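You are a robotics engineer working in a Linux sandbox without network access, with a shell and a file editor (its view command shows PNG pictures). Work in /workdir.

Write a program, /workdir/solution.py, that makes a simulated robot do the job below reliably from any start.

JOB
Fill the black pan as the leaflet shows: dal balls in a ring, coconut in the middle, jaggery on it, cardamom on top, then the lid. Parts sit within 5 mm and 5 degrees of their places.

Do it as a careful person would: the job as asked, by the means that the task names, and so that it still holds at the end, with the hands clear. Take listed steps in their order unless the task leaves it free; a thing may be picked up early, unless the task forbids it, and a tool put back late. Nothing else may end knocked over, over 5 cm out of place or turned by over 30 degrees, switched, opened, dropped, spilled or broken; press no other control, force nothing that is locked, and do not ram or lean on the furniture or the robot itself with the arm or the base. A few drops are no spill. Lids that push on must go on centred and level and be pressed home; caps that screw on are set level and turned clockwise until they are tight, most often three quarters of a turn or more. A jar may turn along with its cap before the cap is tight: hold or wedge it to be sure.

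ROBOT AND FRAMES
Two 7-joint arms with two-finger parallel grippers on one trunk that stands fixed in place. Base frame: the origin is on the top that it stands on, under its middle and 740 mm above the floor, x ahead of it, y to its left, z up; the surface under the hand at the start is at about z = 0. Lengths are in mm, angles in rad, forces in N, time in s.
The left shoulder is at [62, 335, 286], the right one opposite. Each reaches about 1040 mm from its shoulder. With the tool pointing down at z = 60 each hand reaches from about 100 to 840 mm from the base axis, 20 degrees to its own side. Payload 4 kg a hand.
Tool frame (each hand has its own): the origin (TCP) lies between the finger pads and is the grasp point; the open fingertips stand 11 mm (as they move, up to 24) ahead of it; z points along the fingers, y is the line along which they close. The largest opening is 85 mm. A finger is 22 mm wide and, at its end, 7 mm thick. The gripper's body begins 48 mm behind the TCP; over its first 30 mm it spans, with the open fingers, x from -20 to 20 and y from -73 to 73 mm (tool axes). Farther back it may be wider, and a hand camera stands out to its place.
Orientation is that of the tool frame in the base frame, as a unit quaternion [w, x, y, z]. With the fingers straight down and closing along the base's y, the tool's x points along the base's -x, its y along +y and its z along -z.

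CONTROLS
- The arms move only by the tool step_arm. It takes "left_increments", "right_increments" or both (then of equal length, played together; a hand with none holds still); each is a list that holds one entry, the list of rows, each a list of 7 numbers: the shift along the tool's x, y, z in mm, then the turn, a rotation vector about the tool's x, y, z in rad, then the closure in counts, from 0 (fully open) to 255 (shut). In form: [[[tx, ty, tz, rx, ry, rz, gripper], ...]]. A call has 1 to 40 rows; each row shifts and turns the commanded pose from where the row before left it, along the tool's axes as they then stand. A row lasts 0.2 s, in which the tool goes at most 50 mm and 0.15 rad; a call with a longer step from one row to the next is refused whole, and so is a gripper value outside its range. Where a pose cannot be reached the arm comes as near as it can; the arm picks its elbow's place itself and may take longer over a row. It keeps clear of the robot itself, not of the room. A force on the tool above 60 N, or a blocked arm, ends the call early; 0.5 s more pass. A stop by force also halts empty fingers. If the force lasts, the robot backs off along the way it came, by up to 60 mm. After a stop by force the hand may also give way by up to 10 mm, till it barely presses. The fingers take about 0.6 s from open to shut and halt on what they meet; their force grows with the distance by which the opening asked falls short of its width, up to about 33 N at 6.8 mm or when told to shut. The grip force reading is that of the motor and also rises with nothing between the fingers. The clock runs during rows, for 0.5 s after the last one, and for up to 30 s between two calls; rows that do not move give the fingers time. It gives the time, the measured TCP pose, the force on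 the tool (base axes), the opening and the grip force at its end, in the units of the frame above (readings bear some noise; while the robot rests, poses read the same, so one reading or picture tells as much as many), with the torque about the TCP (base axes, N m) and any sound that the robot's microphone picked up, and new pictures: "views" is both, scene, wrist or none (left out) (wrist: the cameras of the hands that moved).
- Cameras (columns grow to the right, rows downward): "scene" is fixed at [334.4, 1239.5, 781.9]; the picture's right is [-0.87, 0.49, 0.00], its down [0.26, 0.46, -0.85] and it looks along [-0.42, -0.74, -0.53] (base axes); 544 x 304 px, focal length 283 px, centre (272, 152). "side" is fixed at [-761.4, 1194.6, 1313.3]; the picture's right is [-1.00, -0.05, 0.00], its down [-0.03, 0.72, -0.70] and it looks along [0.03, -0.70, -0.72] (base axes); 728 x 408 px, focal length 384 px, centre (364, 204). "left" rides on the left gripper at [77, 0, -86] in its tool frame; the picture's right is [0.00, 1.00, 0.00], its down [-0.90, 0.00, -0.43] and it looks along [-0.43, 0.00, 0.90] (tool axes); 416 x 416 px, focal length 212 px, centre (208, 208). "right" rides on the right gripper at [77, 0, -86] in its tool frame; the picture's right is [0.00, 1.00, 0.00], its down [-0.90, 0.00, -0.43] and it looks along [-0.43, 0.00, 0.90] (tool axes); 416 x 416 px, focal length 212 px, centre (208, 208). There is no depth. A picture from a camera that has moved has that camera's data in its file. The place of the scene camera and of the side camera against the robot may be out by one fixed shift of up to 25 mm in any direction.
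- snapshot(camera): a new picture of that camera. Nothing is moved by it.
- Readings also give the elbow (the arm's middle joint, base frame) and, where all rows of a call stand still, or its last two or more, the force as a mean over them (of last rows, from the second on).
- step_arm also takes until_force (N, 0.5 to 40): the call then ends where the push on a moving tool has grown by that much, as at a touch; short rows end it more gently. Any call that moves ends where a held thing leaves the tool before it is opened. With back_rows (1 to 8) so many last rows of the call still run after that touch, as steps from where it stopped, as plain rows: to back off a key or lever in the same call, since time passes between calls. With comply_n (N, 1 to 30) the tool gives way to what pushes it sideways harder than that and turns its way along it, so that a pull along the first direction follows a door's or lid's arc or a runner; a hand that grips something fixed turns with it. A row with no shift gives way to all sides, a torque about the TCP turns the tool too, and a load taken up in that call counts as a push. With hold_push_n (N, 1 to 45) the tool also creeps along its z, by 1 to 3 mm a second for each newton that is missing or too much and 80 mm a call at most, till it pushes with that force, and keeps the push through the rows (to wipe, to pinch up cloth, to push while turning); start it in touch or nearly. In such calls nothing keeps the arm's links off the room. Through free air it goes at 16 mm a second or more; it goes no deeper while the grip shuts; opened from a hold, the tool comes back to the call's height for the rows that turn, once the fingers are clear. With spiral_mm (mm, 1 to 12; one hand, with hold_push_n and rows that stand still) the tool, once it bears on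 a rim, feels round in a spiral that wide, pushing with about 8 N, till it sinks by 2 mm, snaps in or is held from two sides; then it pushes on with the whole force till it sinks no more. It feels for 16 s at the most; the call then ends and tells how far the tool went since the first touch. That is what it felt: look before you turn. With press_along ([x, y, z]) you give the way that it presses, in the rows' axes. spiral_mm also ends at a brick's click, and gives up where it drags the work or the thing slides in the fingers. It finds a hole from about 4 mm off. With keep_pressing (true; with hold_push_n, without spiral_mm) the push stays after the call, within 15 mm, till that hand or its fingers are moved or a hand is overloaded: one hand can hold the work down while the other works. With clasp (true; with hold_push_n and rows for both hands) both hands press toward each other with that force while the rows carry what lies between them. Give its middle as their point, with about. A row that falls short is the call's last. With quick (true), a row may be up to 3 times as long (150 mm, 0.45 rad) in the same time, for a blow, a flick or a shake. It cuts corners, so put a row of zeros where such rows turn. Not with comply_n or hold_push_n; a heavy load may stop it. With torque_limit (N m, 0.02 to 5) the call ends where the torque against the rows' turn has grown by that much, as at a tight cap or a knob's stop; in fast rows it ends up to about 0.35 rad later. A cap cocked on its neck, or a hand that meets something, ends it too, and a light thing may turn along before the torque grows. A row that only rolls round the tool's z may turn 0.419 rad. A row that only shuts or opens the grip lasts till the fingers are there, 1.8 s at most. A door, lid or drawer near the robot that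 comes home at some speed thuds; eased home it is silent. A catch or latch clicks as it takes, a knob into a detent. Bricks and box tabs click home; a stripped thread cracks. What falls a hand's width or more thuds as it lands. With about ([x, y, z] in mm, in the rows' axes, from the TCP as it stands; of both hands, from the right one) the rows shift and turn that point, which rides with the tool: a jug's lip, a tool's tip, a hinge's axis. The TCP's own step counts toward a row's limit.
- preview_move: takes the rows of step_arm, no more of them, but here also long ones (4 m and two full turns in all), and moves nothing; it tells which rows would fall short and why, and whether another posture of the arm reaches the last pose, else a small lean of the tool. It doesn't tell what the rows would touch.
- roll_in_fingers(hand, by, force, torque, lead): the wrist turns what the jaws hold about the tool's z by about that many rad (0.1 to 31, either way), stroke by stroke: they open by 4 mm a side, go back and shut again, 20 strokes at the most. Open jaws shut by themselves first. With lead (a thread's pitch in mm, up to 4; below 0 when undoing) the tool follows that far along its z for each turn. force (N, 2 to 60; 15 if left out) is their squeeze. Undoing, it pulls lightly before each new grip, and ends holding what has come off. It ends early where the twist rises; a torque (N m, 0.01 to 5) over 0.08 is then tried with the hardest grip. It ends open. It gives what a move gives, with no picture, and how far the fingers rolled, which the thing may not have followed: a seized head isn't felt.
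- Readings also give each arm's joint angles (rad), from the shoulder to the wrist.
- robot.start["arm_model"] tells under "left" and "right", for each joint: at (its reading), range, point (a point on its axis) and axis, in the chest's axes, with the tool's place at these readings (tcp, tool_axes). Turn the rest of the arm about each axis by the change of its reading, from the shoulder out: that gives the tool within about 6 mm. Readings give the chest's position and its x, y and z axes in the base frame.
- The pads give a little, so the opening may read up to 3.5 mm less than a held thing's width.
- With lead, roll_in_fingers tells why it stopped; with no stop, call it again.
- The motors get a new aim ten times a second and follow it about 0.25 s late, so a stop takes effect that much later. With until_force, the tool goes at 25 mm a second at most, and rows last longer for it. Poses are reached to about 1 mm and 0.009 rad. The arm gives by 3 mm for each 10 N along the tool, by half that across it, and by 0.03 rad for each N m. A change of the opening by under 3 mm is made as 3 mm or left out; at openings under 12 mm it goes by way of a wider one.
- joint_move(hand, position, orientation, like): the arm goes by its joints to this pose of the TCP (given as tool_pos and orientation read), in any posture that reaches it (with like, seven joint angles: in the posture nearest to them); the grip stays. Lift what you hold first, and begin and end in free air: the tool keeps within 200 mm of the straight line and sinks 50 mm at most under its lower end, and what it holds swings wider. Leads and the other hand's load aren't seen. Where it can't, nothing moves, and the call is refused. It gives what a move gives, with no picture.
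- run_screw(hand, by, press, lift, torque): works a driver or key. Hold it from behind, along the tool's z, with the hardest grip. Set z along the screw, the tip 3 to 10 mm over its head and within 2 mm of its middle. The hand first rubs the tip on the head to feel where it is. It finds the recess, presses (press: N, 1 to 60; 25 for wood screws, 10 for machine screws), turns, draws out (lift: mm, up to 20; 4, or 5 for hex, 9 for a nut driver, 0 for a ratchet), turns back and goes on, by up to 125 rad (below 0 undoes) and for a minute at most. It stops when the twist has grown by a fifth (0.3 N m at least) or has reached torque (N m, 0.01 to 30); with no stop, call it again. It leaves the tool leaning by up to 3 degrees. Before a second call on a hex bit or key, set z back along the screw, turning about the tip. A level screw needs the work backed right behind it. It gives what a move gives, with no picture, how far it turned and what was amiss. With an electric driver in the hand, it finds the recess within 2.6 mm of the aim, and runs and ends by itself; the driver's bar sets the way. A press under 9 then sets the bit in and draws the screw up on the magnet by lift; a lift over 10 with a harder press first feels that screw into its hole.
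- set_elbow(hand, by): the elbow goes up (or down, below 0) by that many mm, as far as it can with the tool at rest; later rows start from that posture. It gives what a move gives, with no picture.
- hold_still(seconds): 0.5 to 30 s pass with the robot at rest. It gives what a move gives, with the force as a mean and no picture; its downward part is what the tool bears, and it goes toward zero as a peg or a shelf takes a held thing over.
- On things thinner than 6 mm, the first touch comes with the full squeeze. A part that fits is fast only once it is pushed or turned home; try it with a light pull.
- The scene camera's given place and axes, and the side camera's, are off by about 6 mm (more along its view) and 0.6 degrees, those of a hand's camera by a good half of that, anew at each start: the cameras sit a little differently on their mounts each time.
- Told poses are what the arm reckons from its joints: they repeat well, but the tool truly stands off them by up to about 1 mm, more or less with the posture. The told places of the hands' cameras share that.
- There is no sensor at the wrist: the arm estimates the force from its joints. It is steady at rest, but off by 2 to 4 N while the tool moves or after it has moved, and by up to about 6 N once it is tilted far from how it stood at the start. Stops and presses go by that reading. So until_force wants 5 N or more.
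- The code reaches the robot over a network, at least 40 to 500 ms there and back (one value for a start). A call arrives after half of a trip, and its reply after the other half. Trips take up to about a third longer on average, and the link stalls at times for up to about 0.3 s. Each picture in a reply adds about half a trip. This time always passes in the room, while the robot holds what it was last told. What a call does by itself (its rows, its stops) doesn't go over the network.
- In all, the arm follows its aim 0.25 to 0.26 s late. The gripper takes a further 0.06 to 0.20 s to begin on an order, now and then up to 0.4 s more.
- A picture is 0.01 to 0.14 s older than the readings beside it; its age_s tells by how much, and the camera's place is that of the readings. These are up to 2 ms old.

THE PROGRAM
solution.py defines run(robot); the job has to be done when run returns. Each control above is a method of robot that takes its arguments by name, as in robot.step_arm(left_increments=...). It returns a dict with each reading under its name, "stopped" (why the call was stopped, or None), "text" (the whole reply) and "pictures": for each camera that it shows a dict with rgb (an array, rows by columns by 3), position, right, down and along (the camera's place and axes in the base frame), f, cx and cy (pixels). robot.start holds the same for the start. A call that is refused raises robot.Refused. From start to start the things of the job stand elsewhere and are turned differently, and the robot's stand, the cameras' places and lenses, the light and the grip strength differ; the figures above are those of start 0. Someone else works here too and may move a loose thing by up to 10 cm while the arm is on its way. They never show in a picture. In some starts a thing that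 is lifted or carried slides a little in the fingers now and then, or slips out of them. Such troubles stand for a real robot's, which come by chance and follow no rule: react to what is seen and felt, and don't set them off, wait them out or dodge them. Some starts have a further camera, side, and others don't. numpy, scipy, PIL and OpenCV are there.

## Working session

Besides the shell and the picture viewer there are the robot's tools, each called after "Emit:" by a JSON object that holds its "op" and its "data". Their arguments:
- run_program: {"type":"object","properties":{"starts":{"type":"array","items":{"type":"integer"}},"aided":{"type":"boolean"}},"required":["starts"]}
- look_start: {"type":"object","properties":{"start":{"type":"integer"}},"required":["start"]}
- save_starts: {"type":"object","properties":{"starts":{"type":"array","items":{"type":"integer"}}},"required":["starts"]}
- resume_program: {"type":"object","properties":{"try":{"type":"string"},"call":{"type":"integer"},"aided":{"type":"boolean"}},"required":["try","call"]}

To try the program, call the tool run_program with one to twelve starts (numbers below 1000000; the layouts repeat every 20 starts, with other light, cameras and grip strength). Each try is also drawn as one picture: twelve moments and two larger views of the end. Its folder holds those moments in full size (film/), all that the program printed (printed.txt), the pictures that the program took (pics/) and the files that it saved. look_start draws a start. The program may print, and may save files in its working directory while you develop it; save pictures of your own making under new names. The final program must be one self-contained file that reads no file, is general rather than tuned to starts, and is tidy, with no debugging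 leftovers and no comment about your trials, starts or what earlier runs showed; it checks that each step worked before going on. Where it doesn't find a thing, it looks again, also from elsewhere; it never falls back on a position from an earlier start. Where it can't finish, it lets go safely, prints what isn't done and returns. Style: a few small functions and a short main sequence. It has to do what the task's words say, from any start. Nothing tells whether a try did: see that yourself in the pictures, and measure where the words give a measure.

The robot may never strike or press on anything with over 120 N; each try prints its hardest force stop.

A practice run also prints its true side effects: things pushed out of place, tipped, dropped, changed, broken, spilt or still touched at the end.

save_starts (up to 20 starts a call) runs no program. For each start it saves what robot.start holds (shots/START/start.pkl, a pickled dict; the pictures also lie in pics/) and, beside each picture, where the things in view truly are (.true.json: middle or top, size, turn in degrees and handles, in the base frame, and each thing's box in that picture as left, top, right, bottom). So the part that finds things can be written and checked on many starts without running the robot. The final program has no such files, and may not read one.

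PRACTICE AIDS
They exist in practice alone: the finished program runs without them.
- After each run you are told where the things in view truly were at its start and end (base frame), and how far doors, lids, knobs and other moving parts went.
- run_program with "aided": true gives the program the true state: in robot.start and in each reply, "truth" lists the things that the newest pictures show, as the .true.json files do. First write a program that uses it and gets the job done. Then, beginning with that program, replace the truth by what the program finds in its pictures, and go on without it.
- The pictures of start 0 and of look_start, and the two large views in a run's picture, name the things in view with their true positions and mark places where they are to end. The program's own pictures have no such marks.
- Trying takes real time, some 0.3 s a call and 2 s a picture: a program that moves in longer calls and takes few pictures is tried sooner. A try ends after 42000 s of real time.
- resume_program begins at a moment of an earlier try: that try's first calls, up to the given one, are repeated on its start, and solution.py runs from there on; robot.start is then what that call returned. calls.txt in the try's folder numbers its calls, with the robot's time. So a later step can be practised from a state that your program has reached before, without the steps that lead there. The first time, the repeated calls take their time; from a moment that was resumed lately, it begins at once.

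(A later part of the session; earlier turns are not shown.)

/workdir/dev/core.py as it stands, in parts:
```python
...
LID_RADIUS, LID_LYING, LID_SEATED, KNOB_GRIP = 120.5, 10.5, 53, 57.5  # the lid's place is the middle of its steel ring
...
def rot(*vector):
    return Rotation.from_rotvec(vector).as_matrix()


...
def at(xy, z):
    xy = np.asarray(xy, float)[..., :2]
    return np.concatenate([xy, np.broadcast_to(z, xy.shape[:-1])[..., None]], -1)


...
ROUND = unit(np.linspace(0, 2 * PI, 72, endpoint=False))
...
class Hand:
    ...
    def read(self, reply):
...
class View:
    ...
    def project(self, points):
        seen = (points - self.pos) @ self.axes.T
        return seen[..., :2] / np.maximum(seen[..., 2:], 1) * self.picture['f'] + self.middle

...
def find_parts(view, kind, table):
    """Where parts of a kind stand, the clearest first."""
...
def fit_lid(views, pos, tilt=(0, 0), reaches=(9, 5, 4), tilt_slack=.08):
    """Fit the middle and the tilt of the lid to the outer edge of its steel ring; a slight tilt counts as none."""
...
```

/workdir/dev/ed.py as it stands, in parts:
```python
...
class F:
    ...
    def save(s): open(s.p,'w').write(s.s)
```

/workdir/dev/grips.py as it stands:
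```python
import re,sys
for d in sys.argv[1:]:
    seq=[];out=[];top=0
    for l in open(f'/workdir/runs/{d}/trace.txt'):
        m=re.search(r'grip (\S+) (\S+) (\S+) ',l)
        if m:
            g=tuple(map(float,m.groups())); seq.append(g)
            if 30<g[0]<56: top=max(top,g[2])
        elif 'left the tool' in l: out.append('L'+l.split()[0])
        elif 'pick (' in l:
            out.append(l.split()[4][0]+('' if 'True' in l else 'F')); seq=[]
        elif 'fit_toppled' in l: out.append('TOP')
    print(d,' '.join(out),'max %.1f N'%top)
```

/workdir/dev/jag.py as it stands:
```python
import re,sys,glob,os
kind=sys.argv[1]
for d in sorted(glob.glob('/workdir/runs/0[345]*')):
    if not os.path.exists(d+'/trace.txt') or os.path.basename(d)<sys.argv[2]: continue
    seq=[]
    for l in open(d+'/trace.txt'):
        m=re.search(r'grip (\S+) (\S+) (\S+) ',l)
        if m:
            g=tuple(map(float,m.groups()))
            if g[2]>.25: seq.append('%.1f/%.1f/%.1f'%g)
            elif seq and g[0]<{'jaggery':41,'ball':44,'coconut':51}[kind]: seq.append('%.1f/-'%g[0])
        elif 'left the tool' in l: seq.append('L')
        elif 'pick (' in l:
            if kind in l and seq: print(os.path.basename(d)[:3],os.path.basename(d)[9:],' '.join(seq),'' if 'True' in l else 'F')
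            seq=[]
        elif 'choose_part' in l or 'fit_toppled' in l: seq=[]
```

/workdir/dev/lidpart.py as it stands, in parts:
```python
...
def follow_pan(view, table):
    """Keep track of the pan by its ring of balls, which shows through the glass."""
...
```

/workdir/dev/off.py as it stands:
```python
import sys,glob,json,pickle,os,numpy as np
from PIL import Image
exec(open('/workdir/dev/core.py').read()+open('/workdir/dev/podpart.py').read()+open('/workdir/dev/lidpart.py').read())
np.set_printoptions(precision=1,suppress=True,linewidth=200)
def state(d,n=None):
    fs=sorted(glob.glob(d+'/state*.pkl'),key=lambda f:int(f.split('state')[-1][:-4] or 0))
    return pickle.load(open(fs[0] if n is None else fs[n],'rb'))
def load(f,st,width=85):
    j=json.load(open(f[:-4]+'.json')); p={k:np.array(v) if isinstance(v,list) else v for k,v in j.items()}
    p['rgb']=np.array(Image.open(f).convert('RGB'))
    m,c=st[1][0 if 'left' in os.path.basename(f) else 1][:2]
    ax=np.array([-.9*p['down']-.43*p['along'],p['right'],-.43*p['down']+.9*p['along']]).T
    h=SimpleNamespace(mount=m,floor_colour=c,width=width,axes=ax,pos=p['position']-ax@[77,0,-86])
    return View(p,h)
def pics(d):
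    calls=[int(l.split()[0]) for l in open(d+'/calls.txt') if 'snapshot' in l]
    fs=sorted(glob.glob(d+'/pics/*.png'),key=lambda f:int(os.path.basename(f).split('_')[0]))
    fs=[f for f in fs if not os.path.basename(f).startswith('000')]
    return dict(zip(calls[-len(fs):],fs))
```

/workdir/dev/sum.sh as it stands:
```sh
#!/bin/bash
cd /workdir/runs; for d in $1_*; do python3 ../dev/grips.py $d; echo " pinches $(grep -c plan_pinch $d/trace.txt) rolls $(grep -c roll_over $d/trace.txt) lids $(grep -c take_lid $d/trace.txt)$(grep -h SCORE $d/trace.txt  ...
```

Emit:
{"op": "run_program", "data": {"starts": [102,116,100,104,106,108,111,112,113,115,117,119], "aided": true}}

```text
start 102: the program ran to its end; ended at 681 s after 351 calls; force stops 0; side effects: none; picture: runs/054_start102/film.png
truly, at the start (base frame, mm): black puran pan middle [402.0, 63.0, 25.0], turned -91.0 degrees; dal ball middle [283.0, -160.0, 21.0], turned 90.0 degrees; dal ball middle [283.0, -235.0, 21.0], turned 140.0 degrees; dal ball middle [358.0, -160.0, 21.0], turned -170.0 degrees; dal ball middle [358.0, -235.0, 21.0], turned -120.0 degrees; dal ball middle [433.0, -160.0, 21.0], turned -70.0 degrees; dal ball middle [433.0, -235.0, 21.0], turned -20.0 degrees; coconut cake middle [423.0, -335.0, 14.0], turned 90.0 degrees; jaggery block middle [336.0, -312.0, 15.0], turned 90.0 degrees; large cardamom middle [334.0, -381.0, 8.0], turned 141.0 degrees; glass lid middle [360.0, 319.0, 34.0], turned -91.0 degrees; puran leaflet middle [640.0, -104.0, 133.0], turned -91.0 degrees; ingredient tray middle [358.0, -260.0, 9.0], turned -90.0 degrees; orange t-shirt middle [377.0, -568.0, 36.0], its own corners (two of the hem, then the upper outer ends)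 [[373.0, -489.0, 5.0], [381.0, -561.0, 5.0], [279.0, -617.0, 5.0], [454.0, -513.0, 5.0]], the middle of its top edge [355.0, -652.0, 9.0], 21% lying open; washing basket middle [368.0, -565.0, 40.0], turned 180.0 degrees
truly, at the end (base frame, mm): black puran pan middle [402.0, 63.0, 25.0], turned -91.0 degrees; dal ball middle [427.0, 63.0, 22.0], turned 150.0 degrees; dal ball middle [306.0, -5.0, 22.0], turned -161.0 degrees; dal ball middle [366.0, 97.0, 22.0], turned 145.0 degrees; dal ball middle [364.0, -42.0, 22.0], turned -165.0 degrees; dal ball middle [306.0, 63.0, 22.0], turned -96.0 degrees; dal ball middle [424.0, -6.0, 22.0], turned -13.0 degrees; coconut cake middle [364.0, 29.0, 15.0], turned 80.0 degrees; jaggery block middle [364.0, 30.0, 36.0], turned 136.0 degrees; glass lid middle [366.0, 29.0, 76.0], turned -91.0 degrees; orange t-shirt middle [377.0, -568.0, 36.0], its own corners (two of the hem, then the upper outer ends) [[373.0, -489.0, 5.0], [381.0, -561.0, 5.0], [279.0, -617.0, 5.0], [454.0, -513.0, 5.0]], the middle of its top edge [355.0, -652.0, 9.0], 21% lying open; washing basket middle [368.0, -565.0, 40.0], turned 180.0 degrees; red napkin middle [393.0, 579.0, 15.0], its own corners [[360.0, 549.0, 1.0], [303.0, 609.0, 7.0], [362.0, 640.0, 3.0], [485.0, 483.0, 1.0]], 33% lying open; ingredient tray middle [358.0, -260.0, 9.0], turned -90.0 degrees

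start 116: the program ran to its end; ended at 968 s after 502 calls; force stops 0; side effects: none; picture: runs/054_start116/film.png
truly, at the start (base frame, mm): black puran pan middle [338.0, 203.0, 25.0], turned -91.0 degrees; dal ball middle [233.0, -60.0, 21.0], turned 90.0 degrees; dal ball middle [233.0, -135.0, 21.0], turned 140.0 degrees; dal ball middle [308.0, -60.0, 21.0], turned -170.0 degrees; dal ball middle [308.0, -135.0, 21.0], turned -120.0 degrees; dal ball middle [383.0, -60.0, 21.0], turned -70.0 degrees; dal ball middle [383.0, -135.0, 21.0], turned -20.0 degrees; coconut cake middle [373.0, -235.0, 14.0], turned 90.0 degrees; jaggery block middle [286.0, -212.0, 15.0], turned 90.0 degrees; large cardamom middle [251.0, -321.0, 4.0], turned 73.0 degrees; glass lid middle [298.0, 459.0, 34.0], turned -91.0 degrees; puran leaflet middle [574.0, 33.0, 133.0], turned -91.0 degrees; ingredient tray middle [308.0, -160.0, 9.0], turned -90.0 degrees; orange t-shirt middle [327.0, -468.0, 36.0], its own corners (two of the hem, then the upper outer ends) [[323.0, -389.0, 5.0], [331.0, -461.0, 5.0], [229.0, -517.0, 5.0], [404.0, -413.0, 5.0]], the middle of its top edge [305.0, -552.0, 9.0], 21% lying open; washing basket middle [318.0, -465.0, 40.0], turned -180.0 degrees
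truly, at the end (base frame, mm): black puran pan middle [334.0, 203.0, 25.0], turned -92.0 degrees; dal ball middle [359.0, 202.0, 22.0], turned 112.0 degrees; dal ball middle [236.0, 136.0, 22.0], turned -171.0 degrees; dal ball middle [299.0, 239.0, 22.0], turned 149.0 degrees; dal ball middle [356.0, 133.0, 22.0], turned -122.0 degrees; dal ball middle [238.0, 204.0, 22.0], turned -60.0 degrees; dal ball middle [296.0, 99.0, 22.0], turned -71.0 degrees; coconut cake middle [298.0, 169.0, 15.0], turned 135.0 degrees; jaggery block middle [296.0, 169.0, 36.0], turned 126.0 degrees; glass lid middle [299.0, 167.0, 76.0], turned -90.0 degrees; orange t-shirt middle [327.0, -468.0, 36.0], its own corners (two of the hem, then the upper outer ends) [[323.0, -389.0, 5.0], [331.0, -461.0, 5.0], [229.0, -517.0, 5.0], [404.0, -413.0, 5.0]], the middle of its top edge [305.0, -552.0, 9.0], 21% lying open; washing basket middle [318.0, -465.0, 40.0], turned -180.0 degrees; red napkin middle [343.0, 679.0, 15.0], its own corners [[310.0, 650.0, 1.0], [253.0, 709.0, 7.0], [312.0, 740.0, 3.0], [435.0, 583.0, 1.0]], 33% lying open; ingredient tray middle [308.0, -162.0, 9.0], turned -90.0 degrees
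truly, parts that move: poli box left side turns from 90 (shut) to 0 (open) degrees: 0 at the start, 0 to 0 on the way, 0 at the end; poli box left lid wing turns from 90 (shut) to 0 (open) degrees: 0 at the start, 0 to 0 on the way, 0 at the end

start 100: the program ran to its end; ended at 809 s after 398 calls; force stops 0; side effects: none; picture: runs/054_start100/film.png
truly, at the start (base frame, mm): black puran pan middle [404.0, 67.0, 25.0], turned -90.0 degrees; dal ball middle [274.0, -159.0, 21.0], turned 88.0 degrees; dal ball middle [272.0, -234.0, 21.0], turned 138.0 degrees; dal ball middle [349.0, -162.0, 21.0], turned -172.0 degrees; dal ball middle [347.0, -237.0, 21.0], turned -122.0 degrees; dal ball middle [424.0, -164.0, 21.0], turned -72.0 degrees; dal ball middle [421.0, -239.0, 21.0], turned -22.0 degrees; coconut cake middle [408.0, -339.0, 14.0], turned 88.0 degrees; jaggery block middle [322.0, -313.0, 15.0], turned 88.0 degrees; large cardamom middle [269.0, -332.0, 8.0], turned 67.0 degrees; glass lid middle [358.0, 322.0, 34.0], turned -90.0 degrees; puran leaflet middle [644.0, -96.0, 133.0], turned -90.0 degrees; ingredient tray middle [346.0, -262.0, 9.0], turned -92.0 degrees; orange t-shirt middle [377.0, -568.0, 36.0], its own corners (two of the hem, then the upper outer ends) [[373.0, -489.0, 5.0], [381.0, -561.0, 5.0], [279.0, -617.0, 5.0], [454.0, -513.0, 5.0]], the middle of its top edge [355.0, -652.0, 9.0], 21% lying open; washing basket middle [368.0, -565.0, 40.0], turned 180.0 degrees
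truly, at the end (base frame, mm): black puran pan middle [324.0, 105.0, 25.0], turned -90.0 degrees; dal ball middle [347.0, 103.0, 22.0], turned 128.0 degrees; dal ball middle [228.0, 35.0, 22.0], turned -160.0 degrees; dal ball middle [290.0, 142.0, 22.0], turned 152.0 degrees; dal ball middle [289.0, 3.0, 22.0], turned -165.0 degrees; dal ball middle [229.0, 107.0, 22.0], turned -98.0 degrees; dal ball middle [348.0, 37.0, 22.0], turned -25.0 degrees; coconut cake middle [289.0, 71.0, 15.0], turned 130.0 degrees; jaggery block middle [289.0, 71.0, 36.0], turned 145.0 degrees; glass lid middle [290.0, 69.0, 76.0], turned -90.0 degrees; orange t-shirt middle [377.0, -568.0, 36.0], its own corners (two of the hem, then the upper outer ends) [[373.0, -489.0, 5.0], [381.0, -561.0, 5.0], [279.0, -617.0, 5.0], [454.0, -513.0, 5.0]], the middle of its top edge [355.0, -652.0, 9.0], 21% lying open; washing basket middle [368.0, -565.0, 40.0], turned 180.0 degrees; red napkin middle [393.0, 579.0, 15.0], its own corners [[360.0, 549.0, 1.0], [303.0, 609.0, 7.0], [362.0, 640.0, 3.0], [485.0, 483.0, 1.0]], 33% lying open; ingredient tray middle [345.0, -261.0, 9.0], turned -92.0 degrees

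start 104: the program ran to its end; ended at 681 s after 396 calls; force stops 0; side effects: none; picture: runs/054_start104/film.png
truly, at the start (base frame, mm): black puran pan middle [358.0, 113.0, 25.0], turned -90.0 degrees; dal ball middle [226.0, -115.0, 21.0], turned 90.0 degrees; dal ball middle [225.0, -190.0, 21.0], turned 140.0 degrees; dal ball middle [301.0, -115.0, 21.0], turned -170.0 degrees; dal ball middle [300.0, -190.0, 21.0], turned -120.0 degrees; dal ball middle [376.0, -116.0, 21.0], turned -70.0 degrees; dal ball middle [375.0, -191.0, 21.0], turned -20.0 degrees; coconut cake middle [365.0, -291.0, 14.0], turned 90.0 degrees; jaggery block middle [278.0, -267.0, 15.0], turned 90.0 degrees; large cardamom middle [324.0, -372.0, 9.0], turned 2.0 degrees; glass lid middle [315.0, 368.0, 34.0], turned -90.0 degrees; puran leaflet middle [596.0, -54.0, 133.0], turned -90.0 degrees; ingredient tray middle [300.0, -215.0, 9.0], turned -90.0 degrees; orange t-shirt middle [328.0, -518.0, 36.0], its own corners (two of the hem, then the upper outer ends) [[323.0, -439.0, 5.0], [331.0, -511.0, 5.0], [229.0, -567.0, 5.0], [404.0, -463.0, 5.0]], the middle of its top edge [305.0, -602.0, 9.0], 21% lying open; washing basket middle [318.0, -515.0, 40.0], turned -180.0 degrees
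truly, at the end (base frame, mm): black puran pan middle [358.0, 113.0, 25.0], turned -90.0 degrees; dal ball middle [382.0, 111.0, 22.0], turned 121.0 degrees; dal ball middle [263.0, 46.0, 22.0], turned 160.0 degrees; dal ball middle [325.0, 149.0, 22.0], turned 148.0 degrees; dal ball middle [322.0, 9.0, 22.0], turned -168.0 degrees; dal ball middle [263.0, 115.0, 22.0], turned -98.0 degrees; dal ball middle [382.0, 44.0, 22.0], turned -26.0 degrees; coconut cake middle [321.0, 79.0, 15.0], turned 139.0 degrees; jaggery block middle [324.0, 79.0, 36.0], turned -130.0 degrees; glass lid middle [322.0, 78.0, 76.0], turned -90.0 degrees; orange t-shirt middle [328.0, -518.0, 36.0], its own corners (two of the hem, then the upper outer ends) [[323.0, -439.0, 5.0], [331.0, -511.0, 5.0], [229.0, -567.0, 5.0], [404.0, -463.0, 5.0]], the middle of its top edge [305.0, -602.0, 9.0], 21% lying open; washing basket middle [318.0, -515.0, 40.0], turned -180.0 degrees; red napkin middle [343.0, 629.0, 15.0], its own corners [[310.0, 600.0, 1.0], [253.0, 659.0, 7.0], [312.0, 690.0, 3.0], [435.0, 533.0, 1.0]], 33% lying open; ingredient tray middle [300.0, -215.0, 9.0], turned -90.0 degrees

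start 106: the program ran to its end; ended at 560 s after 330 calls; force stops 0; side effects: none; picture: runs/054_start106/film.png
truly, at the start (base frame, mm): black puran pan middle [403.0, 85.0, 25.0], turned -90.0 degrees; dal ball middle [267.0, -168.0, 21.0], turned 94.0 degrees; dal ball middle [273.0, -243.0, 21.0], turned 144.0 degrees; dal ball middle [341.0, -162.0, 21.0], turned -166.0 degrees; dal ball middle [347.0, -237.0, 21.0], turned -116.0 degrees; dal ball middle [416.0, -156.0, 21.0], turned -66.0 degrees; dal ball middle [422.0, -231.0, 21.0], turned -16.0 degrees; coconut cake middle [420.0, -332.0, 14.0], turned 94.0 degrees; jaggery block middle [331.0, -316.0, 15.0], turned 94.0 degrees; large cardamom middle [333.0, -385.0, 8.0], turned 137.0 degrees; glass lid middle [358.0, 340.0, 34.0], turned -90.0 degrees; ingredient tray middle [349.0, -262.0, 9.0], turned -86.0 degrees; puran leaflet middle [643.0, -80.0, 133.0], turned -90.0 degrees; orange t-shirt middle [378.0, -568.0, 36.0], its own corners (two of the hem, then the upper outer ends) [[373.0, -489.0, 5.0], [381.0, -561.0, 5.0], [279.0, -617.0, 5.0], [454.0, -513.0, 5.0]], the middle of its top edge [355.0, -652.0, 9.0], 21% lying open; washing basket middle [368.0, -565.0, 40.0], turned -180.0 degrees
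truly, at the end (base frame, mm): black puran pan middle [403.0, 85.0, 25.0], turned -90.0 degrees; dal ball middle [308.0, 85.0, 22.0], turned 66.0 degrees; dal ball middle [427.0, 15.0, 22.0], turned 116.0 degrees; dal ball middle [367.0, 120.0, 22.0], turned 149.0 degrees; dal ball middle [368.0, -19.0, 22.0], turned -157.0 degrees; dal ball middle [426.0, 84.0, 22.0], turned -43.0 degrees; dal ball middle [307.0, 15.0, 22.0], turned 43.0 degrees; coconut cake middle [366.0, 48.0, 15.0], turned 176.0 degrees; jaggery block middle [366.0, 49.0, 36.0], turned 143.0 degrees; glass lid middle [368.0, 47.0, 76.0], turned -90.0 degrees; orange t-shirt middle [378.0, -568.0, 36.0], its own corners (two of the hem, then the upper outer ends) [[373.0, -489.0, 5.0], [381.0, -561.0, 5.0], [279.0, -617.0, 5.0], [454.0, -513.0, 5.0]], the middle of its top edge [355.0, -652.0, 9.0], 21% lying open; washing basket middle [368.0, -565.0, 40.0], turned -180.0 degrees; red napkin middle [393.0, 579.0, 15.0], its own corners [[360.0, 550.0, 1.0], [303.0, 609.0, 7.0], [362.0, 640.0, 3.0], [485.0, 483.0, 1.0]], 33% lying open; ingredient tray middle [349.0, -262.0, 9.0], turned -86.0 degrees

start 108: the program ran to its end; ended at 730 s after 382 calls; force stops 0; side effects: none; picture: runs/054_start108/film.png
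truly, at the start (base frame, mm): black puran pan middle [411.0, 118.0, 25.0], turned -92.0 degrees; dal ball middle [286.0, -121.0, 21.0], turned 89.0 degrees; dal ball middle [284.0, -196.0, 21.0], turned 139.0 degrees; dal ball middle [361.0, -123.0, 21.0], turned -171.0 degrees; dal ball middle [359.0, -198.0, 21.0], turned -121.0 degrees; dal ball middle [436.0, -125.0, 21.0], turned -71.0 degrees; dal ball middle [434.0, -200.0, 21.0], turned -21.0 degrees; coconut cake middle [422.0, -299.0, 14.0], turned 89.0 degrees; jaggery block middle [336.0, -275.0, 15.0], turned 89.0 degrees; large cardamom middle [288.0, -303.0, 8.0], turned -110.0 degrees; glass lid middle [373.0, 374.0, 34.0], turned -92.0 degrees; ingredient tray middle [359.0, -223.0, 9.0], turned -91.0 degrees; orange t-shirt middle [378.0, -518.0, 36.0], its own corners (two of the hem, then the upper outer ends) [[373.0, -439.0, 5.0], [381.0, -511.0, 5.0], [279.0, -567.0, 5.0], [454.0, -463.0, 5.0]], the middle of its top edge [355.0, -602.0, 9.0], 21% lying open; washing basket middle [368.0, -515.0, 40.0], turned -180.0 degrees; puran leaflet middle [647.0, -53.0, 133.0], turned -92.0 degrees
truly, at the end (base frame, mm): black puran pan middle [411.0, 118.0, 25.0], turned -92.0 degrees; dal ball middle [435.0, 117.0, 22.0], turned 116.0 degrees; dal ball middle [316.0, 52.0, 22.0], turned -157.0 degrees; dal ball middle [378.0, 155.0, 22.0], turned 152.0 degrees; dal ball middle [375.0, 17.0, 22.0], turned -168.0 degrees; dal ball middle [317.0, 120.0, 22.0], turned -60.0 degrees; dal ball middle [433.0, 50.0, 22.0], turned -16.0 degrees; coconut cake middle [374.0, 86.0, 15.0], turned 104.0 degrees; jaggery block middle [375.0, 85.0, 36.0], turned 131.0 degrees; glass lid middle [376.0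, 84.0, 76.0], turned -91.0 degrees; orange t-shirt middle [378.0, -518.0, 36.0], its own corners (two of the hem, then the upper outer ends) [[373.0, -439.0, 5.0], [381.0, -511.0, 5.0], [279.0, -567.0, 5.0], [454.0, -463.0, 5.0]], the middle of its top edge [355.0, -602.0, 9.0], 21% lying open; washing basket middle [368.0, -515.0, 40.0], turned -180.0 degrees; red napkin middle [393.0, 629.0, 15.0], its own corners [[360.0, 600.0, 1.0], [303.0, 659.0, 7.0], [362.0, 690.0, 3.0], [485.0, 533.0, 1.0]], 33% lying open; ingredient tray middle [359.0, -223.0, 9.0], turned -91.0 degrees

start 111: the program ran to its end; ended at 681 s after 350 calls; force stops 0; side effects: none; picture: runs/054_start111/film.png
truly, at the start (base frame, mm): black puran pan middle [356.0, 151.0, 25.0], turned -93.0 degrees; dal ball middle [214.0, -114.0, 21.0], turned 96.0 degrees; dal ball middle [222.0, -189.0, 21.0], turned 146.0 degrees; dal ball middle [289.0, -107.0, 21.0], turned -164.0 degrees; dal ball middle [297.0, -181.0, 21.0], turned -114.0 degrees; dal ball middle [364.0, -99.0, 21.0], turned -64.0 degrees; dal ball middle [371.0, -174.0, 21.0], turned -14.0 degrees; coconut cake middle [371.0, -274.0, 14.0], turned 96.0 degrees; jaggery block middle [282.0, -260.0, 15.0], turned 96.0 degrees; large cardamom middle [400.0, -322.0, 8.0], turned 94.0 degrees; glass lid middle [323.0, 408.0, 34.0], turned -93.0 degrees; puran leaflet middle [588.0, -24.0, 133.0], turned -93.0 degrees; ingredient tray middle [299.0, -206.0, 9.0], turned -84.0 degrees; orange t-shirt middle [328.0, -518.0, 36.0], its own corners (two of the hem, then the upper outer ends) [[323.0, -439.0, 5.0], [331.0, -511.0, 5.0], [229.0, -567.0, 5.0], [404.0, -463.0, 5.0]], the middle of its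 top edge [305.0, -602.0, 9.0], 21% lying open; washing basket middle [318.0, -515.0, 40.0], turned -180.0 degrees
truly, at the end (base frame, mm): black puran pan middle [356.0, 151.0, 25.0], turned -93.0 degrees; dal ball middle [261.0, 157.0, 22.0], turned 59.0 degrees; dal ball middle [377.0, 82.0, 22.0], turned 98.0 degrees; dal ball middle [323.0, 188.0, 22.0], turned 155.0 degrees; dal ball middle [316.0, 51.0, 22.0], turned -170.0 degrees; dal ball middle [381.0, 150.0, 22.0], turned -35.0 degrees; dal ball middle [258.0, 87.0, 22.0], turned 33.0 degrees; coconut cake middle [319.0, 118.0, 15.0], turned 135.0 degrees; jaggery block middle [319.0, 120.0, 36.0], turned 138.0 degrees; glass lid middle [319.0, 116.0, 76.0], turned -93.0 degrees; orange t-shirt middle [328.0, -518.0, 36.0], its own corners (two of the hem, then the upper outer ends) [[323.0, -439.0, 5.0], [331.0, -511.0, 5.0], [229.0, -567.0, 5.0], [404.0, -463.0, 5.0]], the middle of its top edge [305.0, -602.0, 9.0], 21% lying open; washing basket middle [318.0, -515.0, 40.0], turned -180.0 degrees; red napkin middle [343.0, 629.0, 15.0], its own corners [[310.0, 600.0, 1.0], [253.0, 659.0, 7.0], [312.0, 690.0, 3.0], [435.0, 533.0, 1.0]], 33% lying open; ingredient tray middle [299.0, -206.0, 9.0], turned -84.0 degrees

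start 112: the program ran to its end; ended at 679 s after 357 calls; force stops 0; side effects: none; picture: runs/054_start112/film.png
truly, at the start (base frame, mm): black puran pan middle [360.0, 151.0, 25.0], turned -92.0 degrees; dal ball middle [213.0, -111.0, 21.0], turned 95.0 degrees; dal ball middle [220.0, -186.0, 21.0], turned 145.0 degrees; dal ball middle [288.0, -104.0, 21.0], turned -165.0 degrees; dal ball middle [295.0, -179.0, 21.0], turned -115.0 degrees; dal ball middle [363.0, -98.0, 21.0], turned -65.0 degrees; dal ball middle [370.0, -172.0, 21.0], turned -15.0 degrees; coconut cake middle [368.0, -273.0, 14.0], turned 95.0 degrees; jaggery block middle [280.0, -258.0, 15.0], turned 95.0 degrees; large cardamom middle [313.0, -330.0, 8.0], turned 10.0 degrees; glass lid middle [323.0, 407.0, 34.0], turned -92.0 degrees; puran leaflet middle [596.0, -21.0, 133.0], turned -92.0 degrees; ingredient tray middle [297.0, -204.0, 9.0], turned -85.0 degrees
truly, at the end (base frame, mm): black puran pan middle [360.0, 151.0, 25.0], turned -92.0 degrees; dal ball middle [327.0, 186.0, 22.0], turned 3.0 degrees; dal ball middle [324.0, 46.0, 22.0], turned 39.0 degrees; dal ball middle [383.0, 81.0, 22.0], turned 176.0 degrees; dal ball middle [263.0, 83.0, 22.0], turned -53.0 degrees; dal ball middle [386.0, 149.0, 22.0], turned -36.0 degrees; dal ball middle [265.0, 153.0, 22.0], turned -15.0 degrees; coconut cake middle [323.0, 118.0, 15.0], turned 73.0 degrees; jaggery block middle [322.0, 117.0, 36.0], turned 137.0 degrees; glass lid middle [326.0, 115.0, 76.0], turned -92.0 degrees; orange t-shirt middle [328.0, -518.0, 36.0], its own corners (two of the hem, then the upper outer ends) [[323.0, -439.0, 5.0], [331.0, -511.0, 5.0], [229.0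, -567.0, 5.0], [404.0, -463.0, 5.0]], the middle of its top edge [305.0, -602.0, 9.0], 21% lying open; washing basket middle [318.0, -515.0, 40.0], turned -180.0 degrees; red napkin middle [343.0, 629.0, 15.0], its own corners [[310.0, 600.0, 1.0], [253.0, 659.0, 7.0], [312.0, 690.0, 3.0], [435.0, 533.0, 1.0]], 33% lying open; ingredient tray middle [297.0, -204.0, 9.0], turned -85.0 degrees
truly, parts that move: poli box back wall turns from 90 (shut) to 0 (open) degrees: -0 at the start, -0 to -0 on the way, -0 at the end; poli box lid turns from 90 (shut) to 0 (open) degrees: 0 at the start, 0 to 0 on the way, 0 at the end; poli box left back ear turns from 90 (shut) to 0 (open) degrees: 0 at the start, 0 to 0 on the way, 0 at the end; poli box left lid wing turns from 90 (shut) to 0 (open) degrees: 0 at the start, 0 to 0 on the way, 0 at the end; poli box front wall turns from 90 (shut) to 0 (open) degrees: -0 at the start, -0 to -0 on the way, -0 at the end; poli box left front ear turns from 90 (shut) to 0 (open) degrees: -0 at the start, -0 to -0 on the way, -0 at the end; poli box lid flap turns from 90 (shut) to 0 (open) degrees: 0 at the start, 0 to 0 on the way, 0 at the end; poli box left side turns from 90 (shut) to 0 (open) degrees: 0 at the start, 0 to 0 on the way, 0 at the end

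start 113: the program ran to its end; ended at 1000 s after 511 calls; force stops 0; side effects: none; picture: runs/054_start113/film.png
truly, at the start (base frame, mm): black puran pan middle [408.0, -7.0, 25.0], turned -92.0 degrees; dal ball middle [283.0, -260.0, 21.0], turned 90.0 degrees; dal ball middle [283.0, -335.0, 21.0], turned 140.0 degrees; dal ball middle [358.0, -260.0, 21.0], turned -170.0 degrees; dal ball middle [358.0, -335.0, 21.0], turned -120.0 degrees; dal ball middle [433.0, -260.0, 21.0], turned -70.0 degrees; dal ball middle [433.0, -335.0, 21.0], turned -20.0 degrees; coconut cake middle [423.0, -435.0, 14.0], turned 90.0 degrees; jaggery block middle [336.0, -412.0, 15.0], turned 90.0 degrees; glass lid middle [373.0, 250.0, 34.0], turned -92.0 degrees; puran leaflet middle [641.0, -181.0, 133.0], turned -92.0 degrees; ingredient tray middle [358.0, -360.0, 9.0], turned -90.0 degrees; orange t-shirt middle [378.0, -668.0, 36.0], its own corners (two of the hem, then the upper outer ends) [[373.0, -589.0, 5.0], [381.0, -661.0, 5.0], [279.0, -717.0, 5.0], [454.0, -613.0, 5.0]], the middle of its top edge [355.0, -752.0, 9.0], 21% lying open; washing basket middle [368.0, -665.0, 40.0], turned -180.0 degrees
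truly, at the end (base frame, mm): black puran pan middle [408.0, -7.0, 25.0], turned -92.0 degrees; dal ball middle [434.0, -8.0, 22.0], turned -26.0 degrees; dal ball middle [313.0, -72.0, 22.0], turned 17.0 degrees; dal ball middle [375.0, 30.0, 22.0], turned 146.0 degrees; dal ball middle [371.0, -109.0, 22.0], turned -143.0 degrees; dal ball middle [313.0, -3.0, 22.0], turned -58.0 degrees; dal ball middle [429.0, -75.0, 22.0], turned -24.0 degrees; coconut cake middle [373.0, -40.0, 15.0], turned 179.0 degrees; jaggery block middle [372.0, -41.0, 36.0], turned 149.0 degrees; glass lid middle [372.0, -41.0, 76.0], turned -92.0 degrees; orange t-shirt middle [378.0, -668.0, 36.0], its own corners (two of the hem, then the upper outer ends) [[373.0, -589.0, 5.0], [381.0, -661.0, 5.0], [279.0, -717.0, 5.0], [454.0, -613.0, 5.0]], the middle of its top edge [355.0, -752.0, 9.0], 21% lying open; washing basket middle [368.0, -665.0, 40.0], turned -180.0 degrees; red napkin middle [393.0, 479.0, 15.0], its own corners [[360.0, 450.0, 1.0], [303.0, 509.0, 7.0], [362.0, 540.0, 3.0], [485.0, 383.0, 1.0]], 33% lying open; ingredient tray middle [358.0, -365.0, 9.0], turned -90.0 degrees

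start 115: the program ran to its end; ended at 641 s after 358 calls; force stops 0; side effects: none; picture: runs/054_start115/film.png
truly, at the start (base frame, mm): black puran pan middle [404.0, 90.0, 25.0], turned -91.0 degrees; dal ball middle [283.0, -160.0, 21.0], turned 90.0 degrees; dal ball middle [283.0, -235.0, 21.0], turned 140.0 degrees; dal ball middle [358.0, -160.0, 21.0], turned -170.0 degrees; dal ball middle [358.0, -235.0, 21.0], turned -120.0 degrees; dal ball middle [433.0, -160.0, 21.0], turned -70.0 degrees; dal ball middle [433.0, -235.0, 21.0], turned -20.0 degrees; coconut cake middle [423.0, -335.0, 14.0], turned 90.0 degrees; jaggery block middle [336.0, -312.0, 15.0], turned 90.0 degrees; large cardamom middle [341.0, -385.0, 8.0], turned 83.0 degrees; glass lid middle [364.0, 346.0, 34.0], turned -91.0 degrees; puran leaflet middle [641.0, -79.0, 133.0], turned -91.0 degrees; ingredient tray middle [358.0, -260.0, 9.0], turned -90.0 degrees; orange t-shirt middle [378.0, -568.0, 36.0], its own corners (two of the hem, then the upper outer ends) [[373.0, -489.0, 5.0], [381.0, -561.0, 5.0], [279.0, -617.0, 5.0], [454.0, -513.0, 5.0]], the middle of its top edge [355.0, -652.0, 9.0], 21% lying open; washing basket middle [368.0, -565.0, 40.0], turned -180.0 degrees
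truly, at the end (base frame, mm): black puran pan middle [404.0, 90.0, 25.0], turned -91.0 degrees; dal ball middle [427.0, 91.0, 22.0], turned 111.0 degrees; dal ball middle [308.0, 23.0, 22.0], turned -158.0 degrees; dal ball middle [309.0, 93.0, 22.0], turned -150.0 degrees; dal ball middle [428.0, 21.0, 22.0], turned -104.0 degrees; dal ball middle [369.0, 125.0, 22.0], turned -158.0 degrees; dal ball middle [366.0, -11.0, 22.0], turned -79.0 degrees; coconut cake middle [369.0, 57.0, 15.0], turned 72.0 degrees; jaggery block middle [368.0, 57.0, 36.0], turned 138.0 degrees; glass lid middle [368.0, 57.0, 76.0], turned -91.0 degrees; orange t-shirt middle [378.0, -568.0, 36.0], its own corners (two of the hem, then the upper outer ends) [[373.0, -489.0, 5.0], [381.0, -561.0, 5.0], [279.0, -617.0, 5.0], [454.0, -513.0, 5.0]], the middle of its top edge [355.0, -652.0, 9.0], 21% lying open; washing basket middle [368.0, -565.0, 40.0], turned -180.0 degrees; red napkin middle [393.0, 579.0, 15.0], its own corners [[360.0, 550.0, 1.0], [303.0, 609.0, 7.0], [362.0, 640.0, 3.0], [485.0, 483.0, 1.0]], 33% lying open; ingredient tray middle [358.0, -260.0, 9.0], turned -90.0 degrees

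start 117: the program ran to its end; ended at 767 s after 388 calls; force stops 0; side effects: none; picture: runs/054_start117/film.png
truly, at the start (base frame, mm): black puran pan middle [402.0, 123.0, 25.0], turned -93.0 degrees; dal ball middle [283.0, -110.0, 21.0], turned 90.0 degrees; dal ball middle [283.0, -185.0, 21.0], turned 140.0 degrees; dal ball middle [358.0, -110.0, 21.0], turned -170.0 degrees; dal ball middle [358.0, -185.0, 21.0], turned -120.0 degrees; dal ball middle [433.0, -110.0, 21.0], turned -70.0 degrees; dal ball middle [433.0, -185.0, 21.0], turned -20.0 degrees; coconut cake middle [423.0, -285.0, 14.0], turned 90.0 degrees; jaggery block middle [336.0, -262.0, 15.0], turned 90.0 degrees; large cardamom middle [273.0, -250.0, 8.0], turned -100.0 degrees; glass lid middle [371.0, 380.0, 34.0], turned -93.0 degrees; ingredient tray middle [358.0, -210.0, 9.0], turned -90.0 degrees; puran leaflet middle [633.0, -54.0, 133.0], turned -93.0 degrees
truly, at the end (base frame, mm): black puran pan middle [402.0, 123.0, 25.0], turned -93.0 degrees; dal ball middle [427.0, 120.0, 22.0], turned 117.0 degrees; dal ball middle [304.0, 59.0, 22.0], turned -156.0 degrees; dal ball middle [371.0, 159.0, 22.0], turned 152.0 degrees; dal ball middle [362.0, 22.0, 22.0], turned -177.0 degrees; dal ball middle [308.0, 128.0, 22.0], turned -96.0 degrees; dal ball middle [424.0, 52.0, 22.0], turned -15.0 degrees; coconut cake middle [367.0, 89.0, 15.0], turned 135.0 degrees; jaggery block middle [366.0, 90.0, 36.0], turned 129.0 degrees; glass lid middle [366.0, 88.0, 76.0], turned -94.0 degrees; orange t-shirt middle [378.0, -518.0, 36.0], its own corners (two of the hem, then the upper outer ends) [[373.0, -439.0, 5.0], [381.0, -511.0, 5.0],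 [279.0, -567.0, 5.0], [454.0, -463.0, 5.0]], the middle of its top edge [355.0, -602.0, 9.0], 21% lying open; washing basket middle [368.0, -515.0, 40.0], turned -180.0 degrees; red napkin middle [393.0, 629.0, 15.0], its own corners [[360.0, 600.0, 1.0], [303.0, 659.0, 7.0], [362.0, 690.0, 3.0], [485.0, 533.0, 1.0]], 33% lying open; ingredient tray middle [357.0, -210.0, 9.0], turned -89.0 degrees

start 119: the program ran to its end; ended at 644 s after 336 calls; force stops 0; side effects: none; picture: runs/054_start119/film.png
truly, at the start (base frame, mm): black puran pan middle [403.0, 85.0, 25.0], turned -90.0 degrees; dal ball middle [278.0, -155.0, 21.0], turned 92.0 degrees; dal ball middle [281.0, -230.0, 21.0], turned 142.0 degrees; dal ball middle [353.0, -152.0, 21.0], turned -168.0 degrees; dal ball middle [356.0, -227.0, 21.0], turned -118.0 degrees; dal ball middle [428.0, -149.0, 21.0], turned -68.0 degrees; dal ball middle [430.0, -224.0, 21.0], turned -18.0 degrees; coconut cake middle [424.0, -325.0, 14.0], turned 92.0 degrees; jaggery block middle [337.0, -305.0, 15.0], turned 92.0 degrees; large cardamom middle [452.0, -374.0, 8.0], turned -176.0 degrees; glass lid middle [358.0, 340.0, 34.0], turned -90.0 degrees; ingredient tray middle [357.0, -252.0, 9.0], turned -88.0 degrees; puran leaflet middle [643.0, -80.0, 133.0], turned -90.0 degrees; orange t-shirt middle [378.0, -568.0, 36.0], its own corners (two of the hem, then the upper outer ends) [[373.0, -489.0, 5.0], [381.0, -561.0, 5.0], [279.0, -617.0, 5.0], [454.0, -513.0, 5.0]], the middle of its top edge [355.0, -652.0, 9.0], 21% lying open; washing basket middle [368.0, -565.0, 40.0], turned -180.0 degrees
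truly, at the end (base frame, mm): black puran pan middle [403.0, 85.0, 25.0], turned -90.0 degrees; dal ball middle [308.0, 86.0, 22.0], turned 62.0 degrees; dal ball middle [427.0, 16.0, 22.0], turned 140.0 degrees; dal ball middle [367.0, 121.0, 22.0], turned 147.0 degrees; dal ball middle [367.0, -20.0, 22.0], turned -161.0 degrees; dal ball middle [428.0, 85.0, 22.0], turned -46.0 degrees; dal ball middle [308.0, 17.0, 22.0], turned 41.0 degrees; coconut cake middle [368.0, 51.0, 15.0], turned 132.0 degrees; jaggery block middle [368.0, 52.0, 36.0], turned 139.0 degrees; glass lid middle [369.0, 49.0, 76.0], turned -90.0 degrees; orange t-shirt middle [378.0, -568.0, 36.0], its own corners (two of the hem, then the upper outer ends) [[373.0, -489.0, 5.0], [381.0, -561.0, 5.0], [279.0, -617.0, 5.0], [454.0, -513.0, 5.0]], the middle of its top edge [355.0, -652.0, 9.0], 21% lying open; washing basket middle [368.0, -565.0, 40.0], turned -180.0 degrees; red napkin middle [393.0, 579.0, 15.0], its own corners [[360.0, 550.0, 1.0], [303.0, 609.0, 7.0], [362.0, 640.0, 3.0], [485.0, 483.0, 1.0]], 33% lying open; ingredient tray middle [356.0, -252.0, 9.0], turned -88.0 degrees
```

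```bash
cd /workdir; cp solution.py dev/keep_054.py; dev/sum.sh 054; python3 dev/jag.py jaggery 054 | cut -c1-120
```

```text
054_start100 b b b b b b L246 c j max 4.8 N
 pinches 2 rolls 0 lids 1 balls 2.3 3.2 2.5 1.3 2.0 1.7 | coc 1.0 | jag 1.0 | car 1.0 y0 | lid 1.4 y0
054_start102 b b b b b b c j max 2.5 N
 pinches 1 rolls 0 lids 1 balls 1.0 1.7 1.7 0.2 2.0 1.8 | coc 2.4 | jag 2.8 | car 1.4 y0 | lid 0.6 y0
054_start104 b L93 b L118 L124 b b L172 b b c jF TOP j max 2.6 N
 pinches 2 rolls 0 lids 1 balls 1.7 2.8 2.5 2.5 1.0 0.9 | coc 2.2 | jag 1.4 | car 1.4 y0 | lid 1.0 y0
054_start106 b b b b b b c j max 2.3 N
 pinches 1 rolls 0 lids 1 balls 1.8 1.4 0.6 1.3 0.0 0.9 | coc 2.8 | jag 2.2 | car 2.8 y0 | lid 3.0 y0
054_start108 b L100 b b b b b L225 c j max 2.2 N
 pinches 2 rolls 0 lids 1 balls 0.8 2.0 1.1 2.1 3.1 2.3 | coc 1.9 | jag 0.8 | car 0.8 y0 | lid 1.2 y1
054_start111 b b b b b L191 b c j max 1.9 N
 pinches 2 rolls 0 lids 1 balls 0.9 1.2 1.6 0.5 2.1 1.7 | coc 0.2 | jag 2.1 | car 1.1 y0 | lid 1.9 y0
054_start112 b bF b b b L181 b b L226 c j max 2.6 N
 pinches 1 rolls 0 lids 1 balls 1.4 0.8 0.9 1.9 3.5 0.8 | coc 1.1 | jag 1.8 | car 2.4 y1 | lid 3.1 y0
054_start113 b b b b b b L209 c j max 3.2 N
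 pinches 5 rolls 2 lids 1 balls 1.3 2.0 1.2 2.4 1.8 2.7 | coc 1.4 | jag 0.3 | car 0.3 y0 | lid 0.3 y0
054_start115 b b b b L167 b b L213 c j max 2.4 N
 pinches 2 rolls 0 lids 1 balls 2.6 0.7 1.9 0.8 2.7 1.0 | coc 1.5 | jag 1.4 | car 1.4 y0 | lid 1.4 y0
054_start116 b b b b b b L216 c j max 2.2 N
 pinches 3 rolls 1 lids 3 balls 0.5 1.4 2.2 1.2 1.4 0.5 | coc 0.3 | jag 1.8 | car 1.5 y1 | lid 2.5 y2
302   ELBOW OUT [ 250.1 -507.1  617. ]
303   ELBOW OUT [ 250.1 -505.9  617.1]
304   ELBOW OUT [ 250.1 -505.9  617.1]
054_start117 b L93 b b b b b c j max 2.1 N
 pinches 2 rolls 0 lids 1 balls 1.2 2.2 0.8 0.5 1.1 1.0 | coc 2.0 | jag 0.8 | car 0.8 y0 | lid 2.0 y-1
054_start119 b b b b b b c j max 2.2 N
 pinches 1 rolls 0 lids 1 balls 0.6 2.2 1.5 1.5 1.4 0.9 | coc 1.0 | jag 2.0 | car 2.0 y0 | lid 1.4 y0
054 100 39.8/40.0/1.6 
054 102 39.8/40.0/1.1 39.8/40.5/0.9 39.8/- 39.5/39.6/1.9 
054 104 39.8/40.5/1.0 F
054 104 39.8/40.5/0.4 39.8/40.1/1.5 
054 106 39.8/40.3/0.8 39.8/40.3/0.7 39.8/40.0/1.9 
054 108 39.8/40.0/0.8 39.8/- 39.5/40.0/1.4 
054 111 39.8/40.0/1.6 
054 112 39.8/40.3/0.3 39.8/40.3/0.3 39.8/- 39.5/39.9/0.5 39.5/- 39.1/39.6/1.7 
054 113 39.5/39.5/1.4 
054 115 39.8/39.9/0.6 39.8/- 39.5/39.7/1.4 
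054 116 39.5/40.0/2.0 
054 117 39.8/40.3/0.6 39.8/- 39.5/40.0/1.0 
054 119 39.8/40.3/1.6 
```

```bash
cd /workdir; grep -n -B8 -A22 "jaggery.*False" runs/054_start104/trace.txt | grep -v elbow | cut -d- -f2- | cut -c1-130 | head -40; echo; grep -v elbow runs/054_start116/trace.txt | awk '$1>=385' | cut -c1-150 | grep -v -E "plan_pinch|locate_pod"
```

```text
222   grip 50.00 50.30 2.10 [ 368.1 -288.9   27.8] -47 j3 0.19
224  pick (R T coconut [ 366.1 -287.6    4.2] 0) -> True
228   grip 60 59.80 0.10 [321.8  80.2  29.4] 3 j3 0.09
229  put (R T 6 [ 366.1 -287.6    4.2]) -> None
232     pan [322.7  80.9] 44.70 off [ 1.4  2.6  0.8  1.3  1.   0.3  0.8 99. ] 
236  choose_part (R T 7) -> [ 279.6 -266.     4.2]
242   grip 39.80 40.50 1.00 [ 281.  -265.3   28.6] -49 j3 0.12
247   grip 56 56.10 0.00 [ 281.2 -265.3   92.2] -49 j3 0.30
266.     4.2] 0) -> False
250     pan [322.4  80.6] 44.66 off [ 1.5  2.5  0.8  1.4  0.9  0.2  0.7 99. ] 
254  choose_part (R T 7) -> [ 279.6 -265.3    4.2]
272  fit_toppled (jaggery [ 279.6 -265.3] 4.20) -> <pos=[ 279.7 -264.7   15.1] tilt=0.05 towards=-0.74>
280   grip 39.80 40.50 0.40 [ 281.2 -264.6   29.2] -148 j3 -0.02
281   grip 49.80 49.30 0.00 [ 281.2 -264.6   29.2] -148 j3 -0.02
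282   grip 39.80 40.10 1.50 [ 281.2 -264.5   29.2] -148 j3 -0.02
284  pick (R T jaggery [ 279.6 -265.3    4.2] 1) -> True
291   grip 48 47.90 0.10 [320.8  81.3  50.5] -7 j3 -0.18
292  put (R T 7 [ 279.6 -265.3    4.2]) -> None
295     pan [322.3  80.3] 44.67 off [1.5 2.4 0.7 1.2 1.1 0.4 0.6 2.9] 
298   pod_from_above (R T [404.5   9.2   4.9]) -> None
298      truth None
304   pod_from_above (R T [ 325.5 -372.     0. ]) -> <pos=[ 325.6 -372.1    0. ] axis=-1.45>
304      truth ([323.0, -374.0, 7.0], 3.0, 35)
304  locate_pod (R T) -> <pos=[ 325.6 -372.1    0. ] axis=-1.45>
304  plan_pinch () -> <hand=R tips=[ 325.6 -377.6   -0.8] pos=[ 325.6 -377.6   23.2] yaw=-1.58 tilt=[0. 0.] opening=17.33 square=F
309  STOP 19 (right hand): the force on the tool changed by as much as was asked
311  grip 5.50 8.50 14.50 [ 325.3 -378.    24.6] -91 j3 0.13
319   grip 16.50 16.30 0.00 [ 342.7 -106.3   28.6] -81 j3 0.18

387  ridge_side (R T) -> 0
393   grip 15 14.80 0.10 [300.5 168.1  72.9] -1 j3 -0.17
394  put_pod (R T) -> True
397     pan [301.2 169.2] 43.99 off [0.7 1.  1.7 1.1 1.9 0.4 1.  1.3] 
400   pod_from_above (R T [308.  162.1   4.9]) -> <pos=[301.1 168.9  46.9] axis=-0.01>
400      truth ([301.0, 168.0, 51.0], 89.0, 0)
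408   locate_lid (L T [301.2 459.2]) -> <pos=[298.2 459.1  10.9] tilt=[-0.  0.] quality=0.78>
413    grip 0 35.60 35.80 [298.6 459.3  66.5] 68 j3 -0.01
415   take_lid (L T <pos=[298.2 459.1  10.9] tilt=[-0.  0.] quality=0.78>) -> True
422    STOP 5 (left hand): the force on the tool changed by as much as was asked; 
423    STOP 2 (left hand): the force on the tool changed by as much as was asked; 
424    STOP 2 (left hand): the force on the tool changed by as much as was asked; 
425    STOP 1 (left hand): the force on the tool changed by as much as was asked; 
425    short L [289.2 171.7 111.9] [ 0.6 -0.2  4.5] {'until_force': 6}
425   set_lid (L T None) -> None
426   grip 70 69.60 0.20 [289.2 172.1 116.2] 67 j3 -0.31
435   locate_lid (L T [289.8 171.5 116.4]) -> <pos=[294.9 169.8  51.7] tilt=[-0. -0.] quality=0.91>
440    grip 0 35.60 35.20 [295.2 170.1 108.8] 36 j3 0.02
442   take_lid (L T <pos=[294.9 169.8  51.7] tilt=[-0. -0.] quality=0.91>) -> True
448   set_lid (L T [298.2 459.1  10.5]) -> None
449   grip 70 69.60 0.00 [298.1 458.6  65.7] 36 j3 -0.15
458   locate_lid (L T [297.9 459.1  66.8]) -> <pos=[297.3 458.7  10.5] tilt=[0. 0.] quality=0.97>
458  cover (L T) -> False
463     pan [296.7 169.7] 43.23 off [0.8 1.  1.8 0.9 2.1 0.6 1.1 1.2] 
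466   pod_from_above (R T [302.6 163.1   4.9]) -> <pos=[296.4 169.2  46.9] axis=-0.02>
466      truth ([297.0, 168.0, 51.0], 88.0, 0)
474   locate_lid (L T [296.7 459.7]) -> <pos=[297.2 458.7  10.7] tilt=[-0.  0.] quality=0.93>
479    grip 0 35.60 36.40 [297.8 459.8  66.6] 67 j3 -0.02
481   take_lid (L T <pos=[297.2 458.7  10.7] tilt=[-0.  0.] quality=0.93>) -> True
490   set_lid (L T None) -> None
491   grip 70 69.60 0.00 [299.6 168.1 111.4] 67 j3 -0.34
500   locate_lid (L T [299.7 168.  111.5]) -> <pos=[298.9 167.3  51.3] tilt=[-0. -0.] quality=0.90>
500  cover (L T) -> True
SCORE balls 0.5 1.4 2.2 1.2 1.4 0.5 z22 t0 | coc 0.3 z15 t0 | jag 1.8 z36 t0 | car 1.5 z51 t0 y1 | lid 2.5 z76 t0 y2
```

```bash
cd /workdir; cat > /tmp/l1.py <<'E'
exec(open('/workdir/dev/off.py').read())
d='runs/054_start116'; P=pics(d); st=pickle.load(open(d+'/state397.pkl','rb')); t=st[0]
ims=[]
for k in [k for k in P if 414<k<426 or 481<k<490]:
    v=load(P[k],st,35.6); j=json.load(open(P[k][:-4]+'.json'))
    ax=np.array([-.9*np.array(j['down'])-.43*np.array(j['along']),j['right'],-.43*np.array(j['down'])+.9*np.array(j['along'])]).T
    tcp=np.array(j['position'])-ax@[77,0,-86]
    p0=t.pan.copy(); 
    if k>470: t.pan=np.array([296.7,169.7]); p0=t.pan.copy()
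    print(k,'tcp',tcp,'balls',[p[:2] for p in find_parts(v,'ball',t)])
    follow_pan(v,t); print(' pan',p0,t.pan); t.pan=p0
    h=fit_lid([v],tcp-[0,0,KNOB_GRIP],reaches=(14,8,4)); print(' held',h.pos,h.tilt*57.3,h.quality)
    im=np.ascontiguousarray(np.clip(255*(v.picture['rgb']/255.)**.7,0,255).astype(np.uint8)); im=cv2.resize(im,None,fx=1.5,fy=1.5)
    for q in v.project(h.pos+at(ROUND*LID_RADIUS,0)@rot(*h.tilt,0).T): cv2.circle(im,tuple((q*1.5).astype(int).tolist()),1,(255,0,0),-1)
    ims.append(im[:480])
Image.fromarray(np.hstack(ims)).save('/tmp/l1.png')
E
python3 /tmp/l1.py
```

```text
418 tcp [301.6 169.  144.5] balls [array([241.1, 136.6]), array([302.2,  99.9]), array([362.2, 134.7]), array([243. , 204.7])]
 pan [301.2 169.2] [301.2 169.2]
 held [302.2 168.3  86.6] [-0. -0.] 0.5972222222222222
484 tcp [297.2 170.4 145.4] balls [array([296.5, 100.4]), array([235.9, 137.8]), array([356.9, 134.5]), array([238.5, 205.8])]
 pan [296.7 169.7] [296.7 169.7]
 held [294.9 171.5  85.4] [0. 0.] 0.6111111111111112
```

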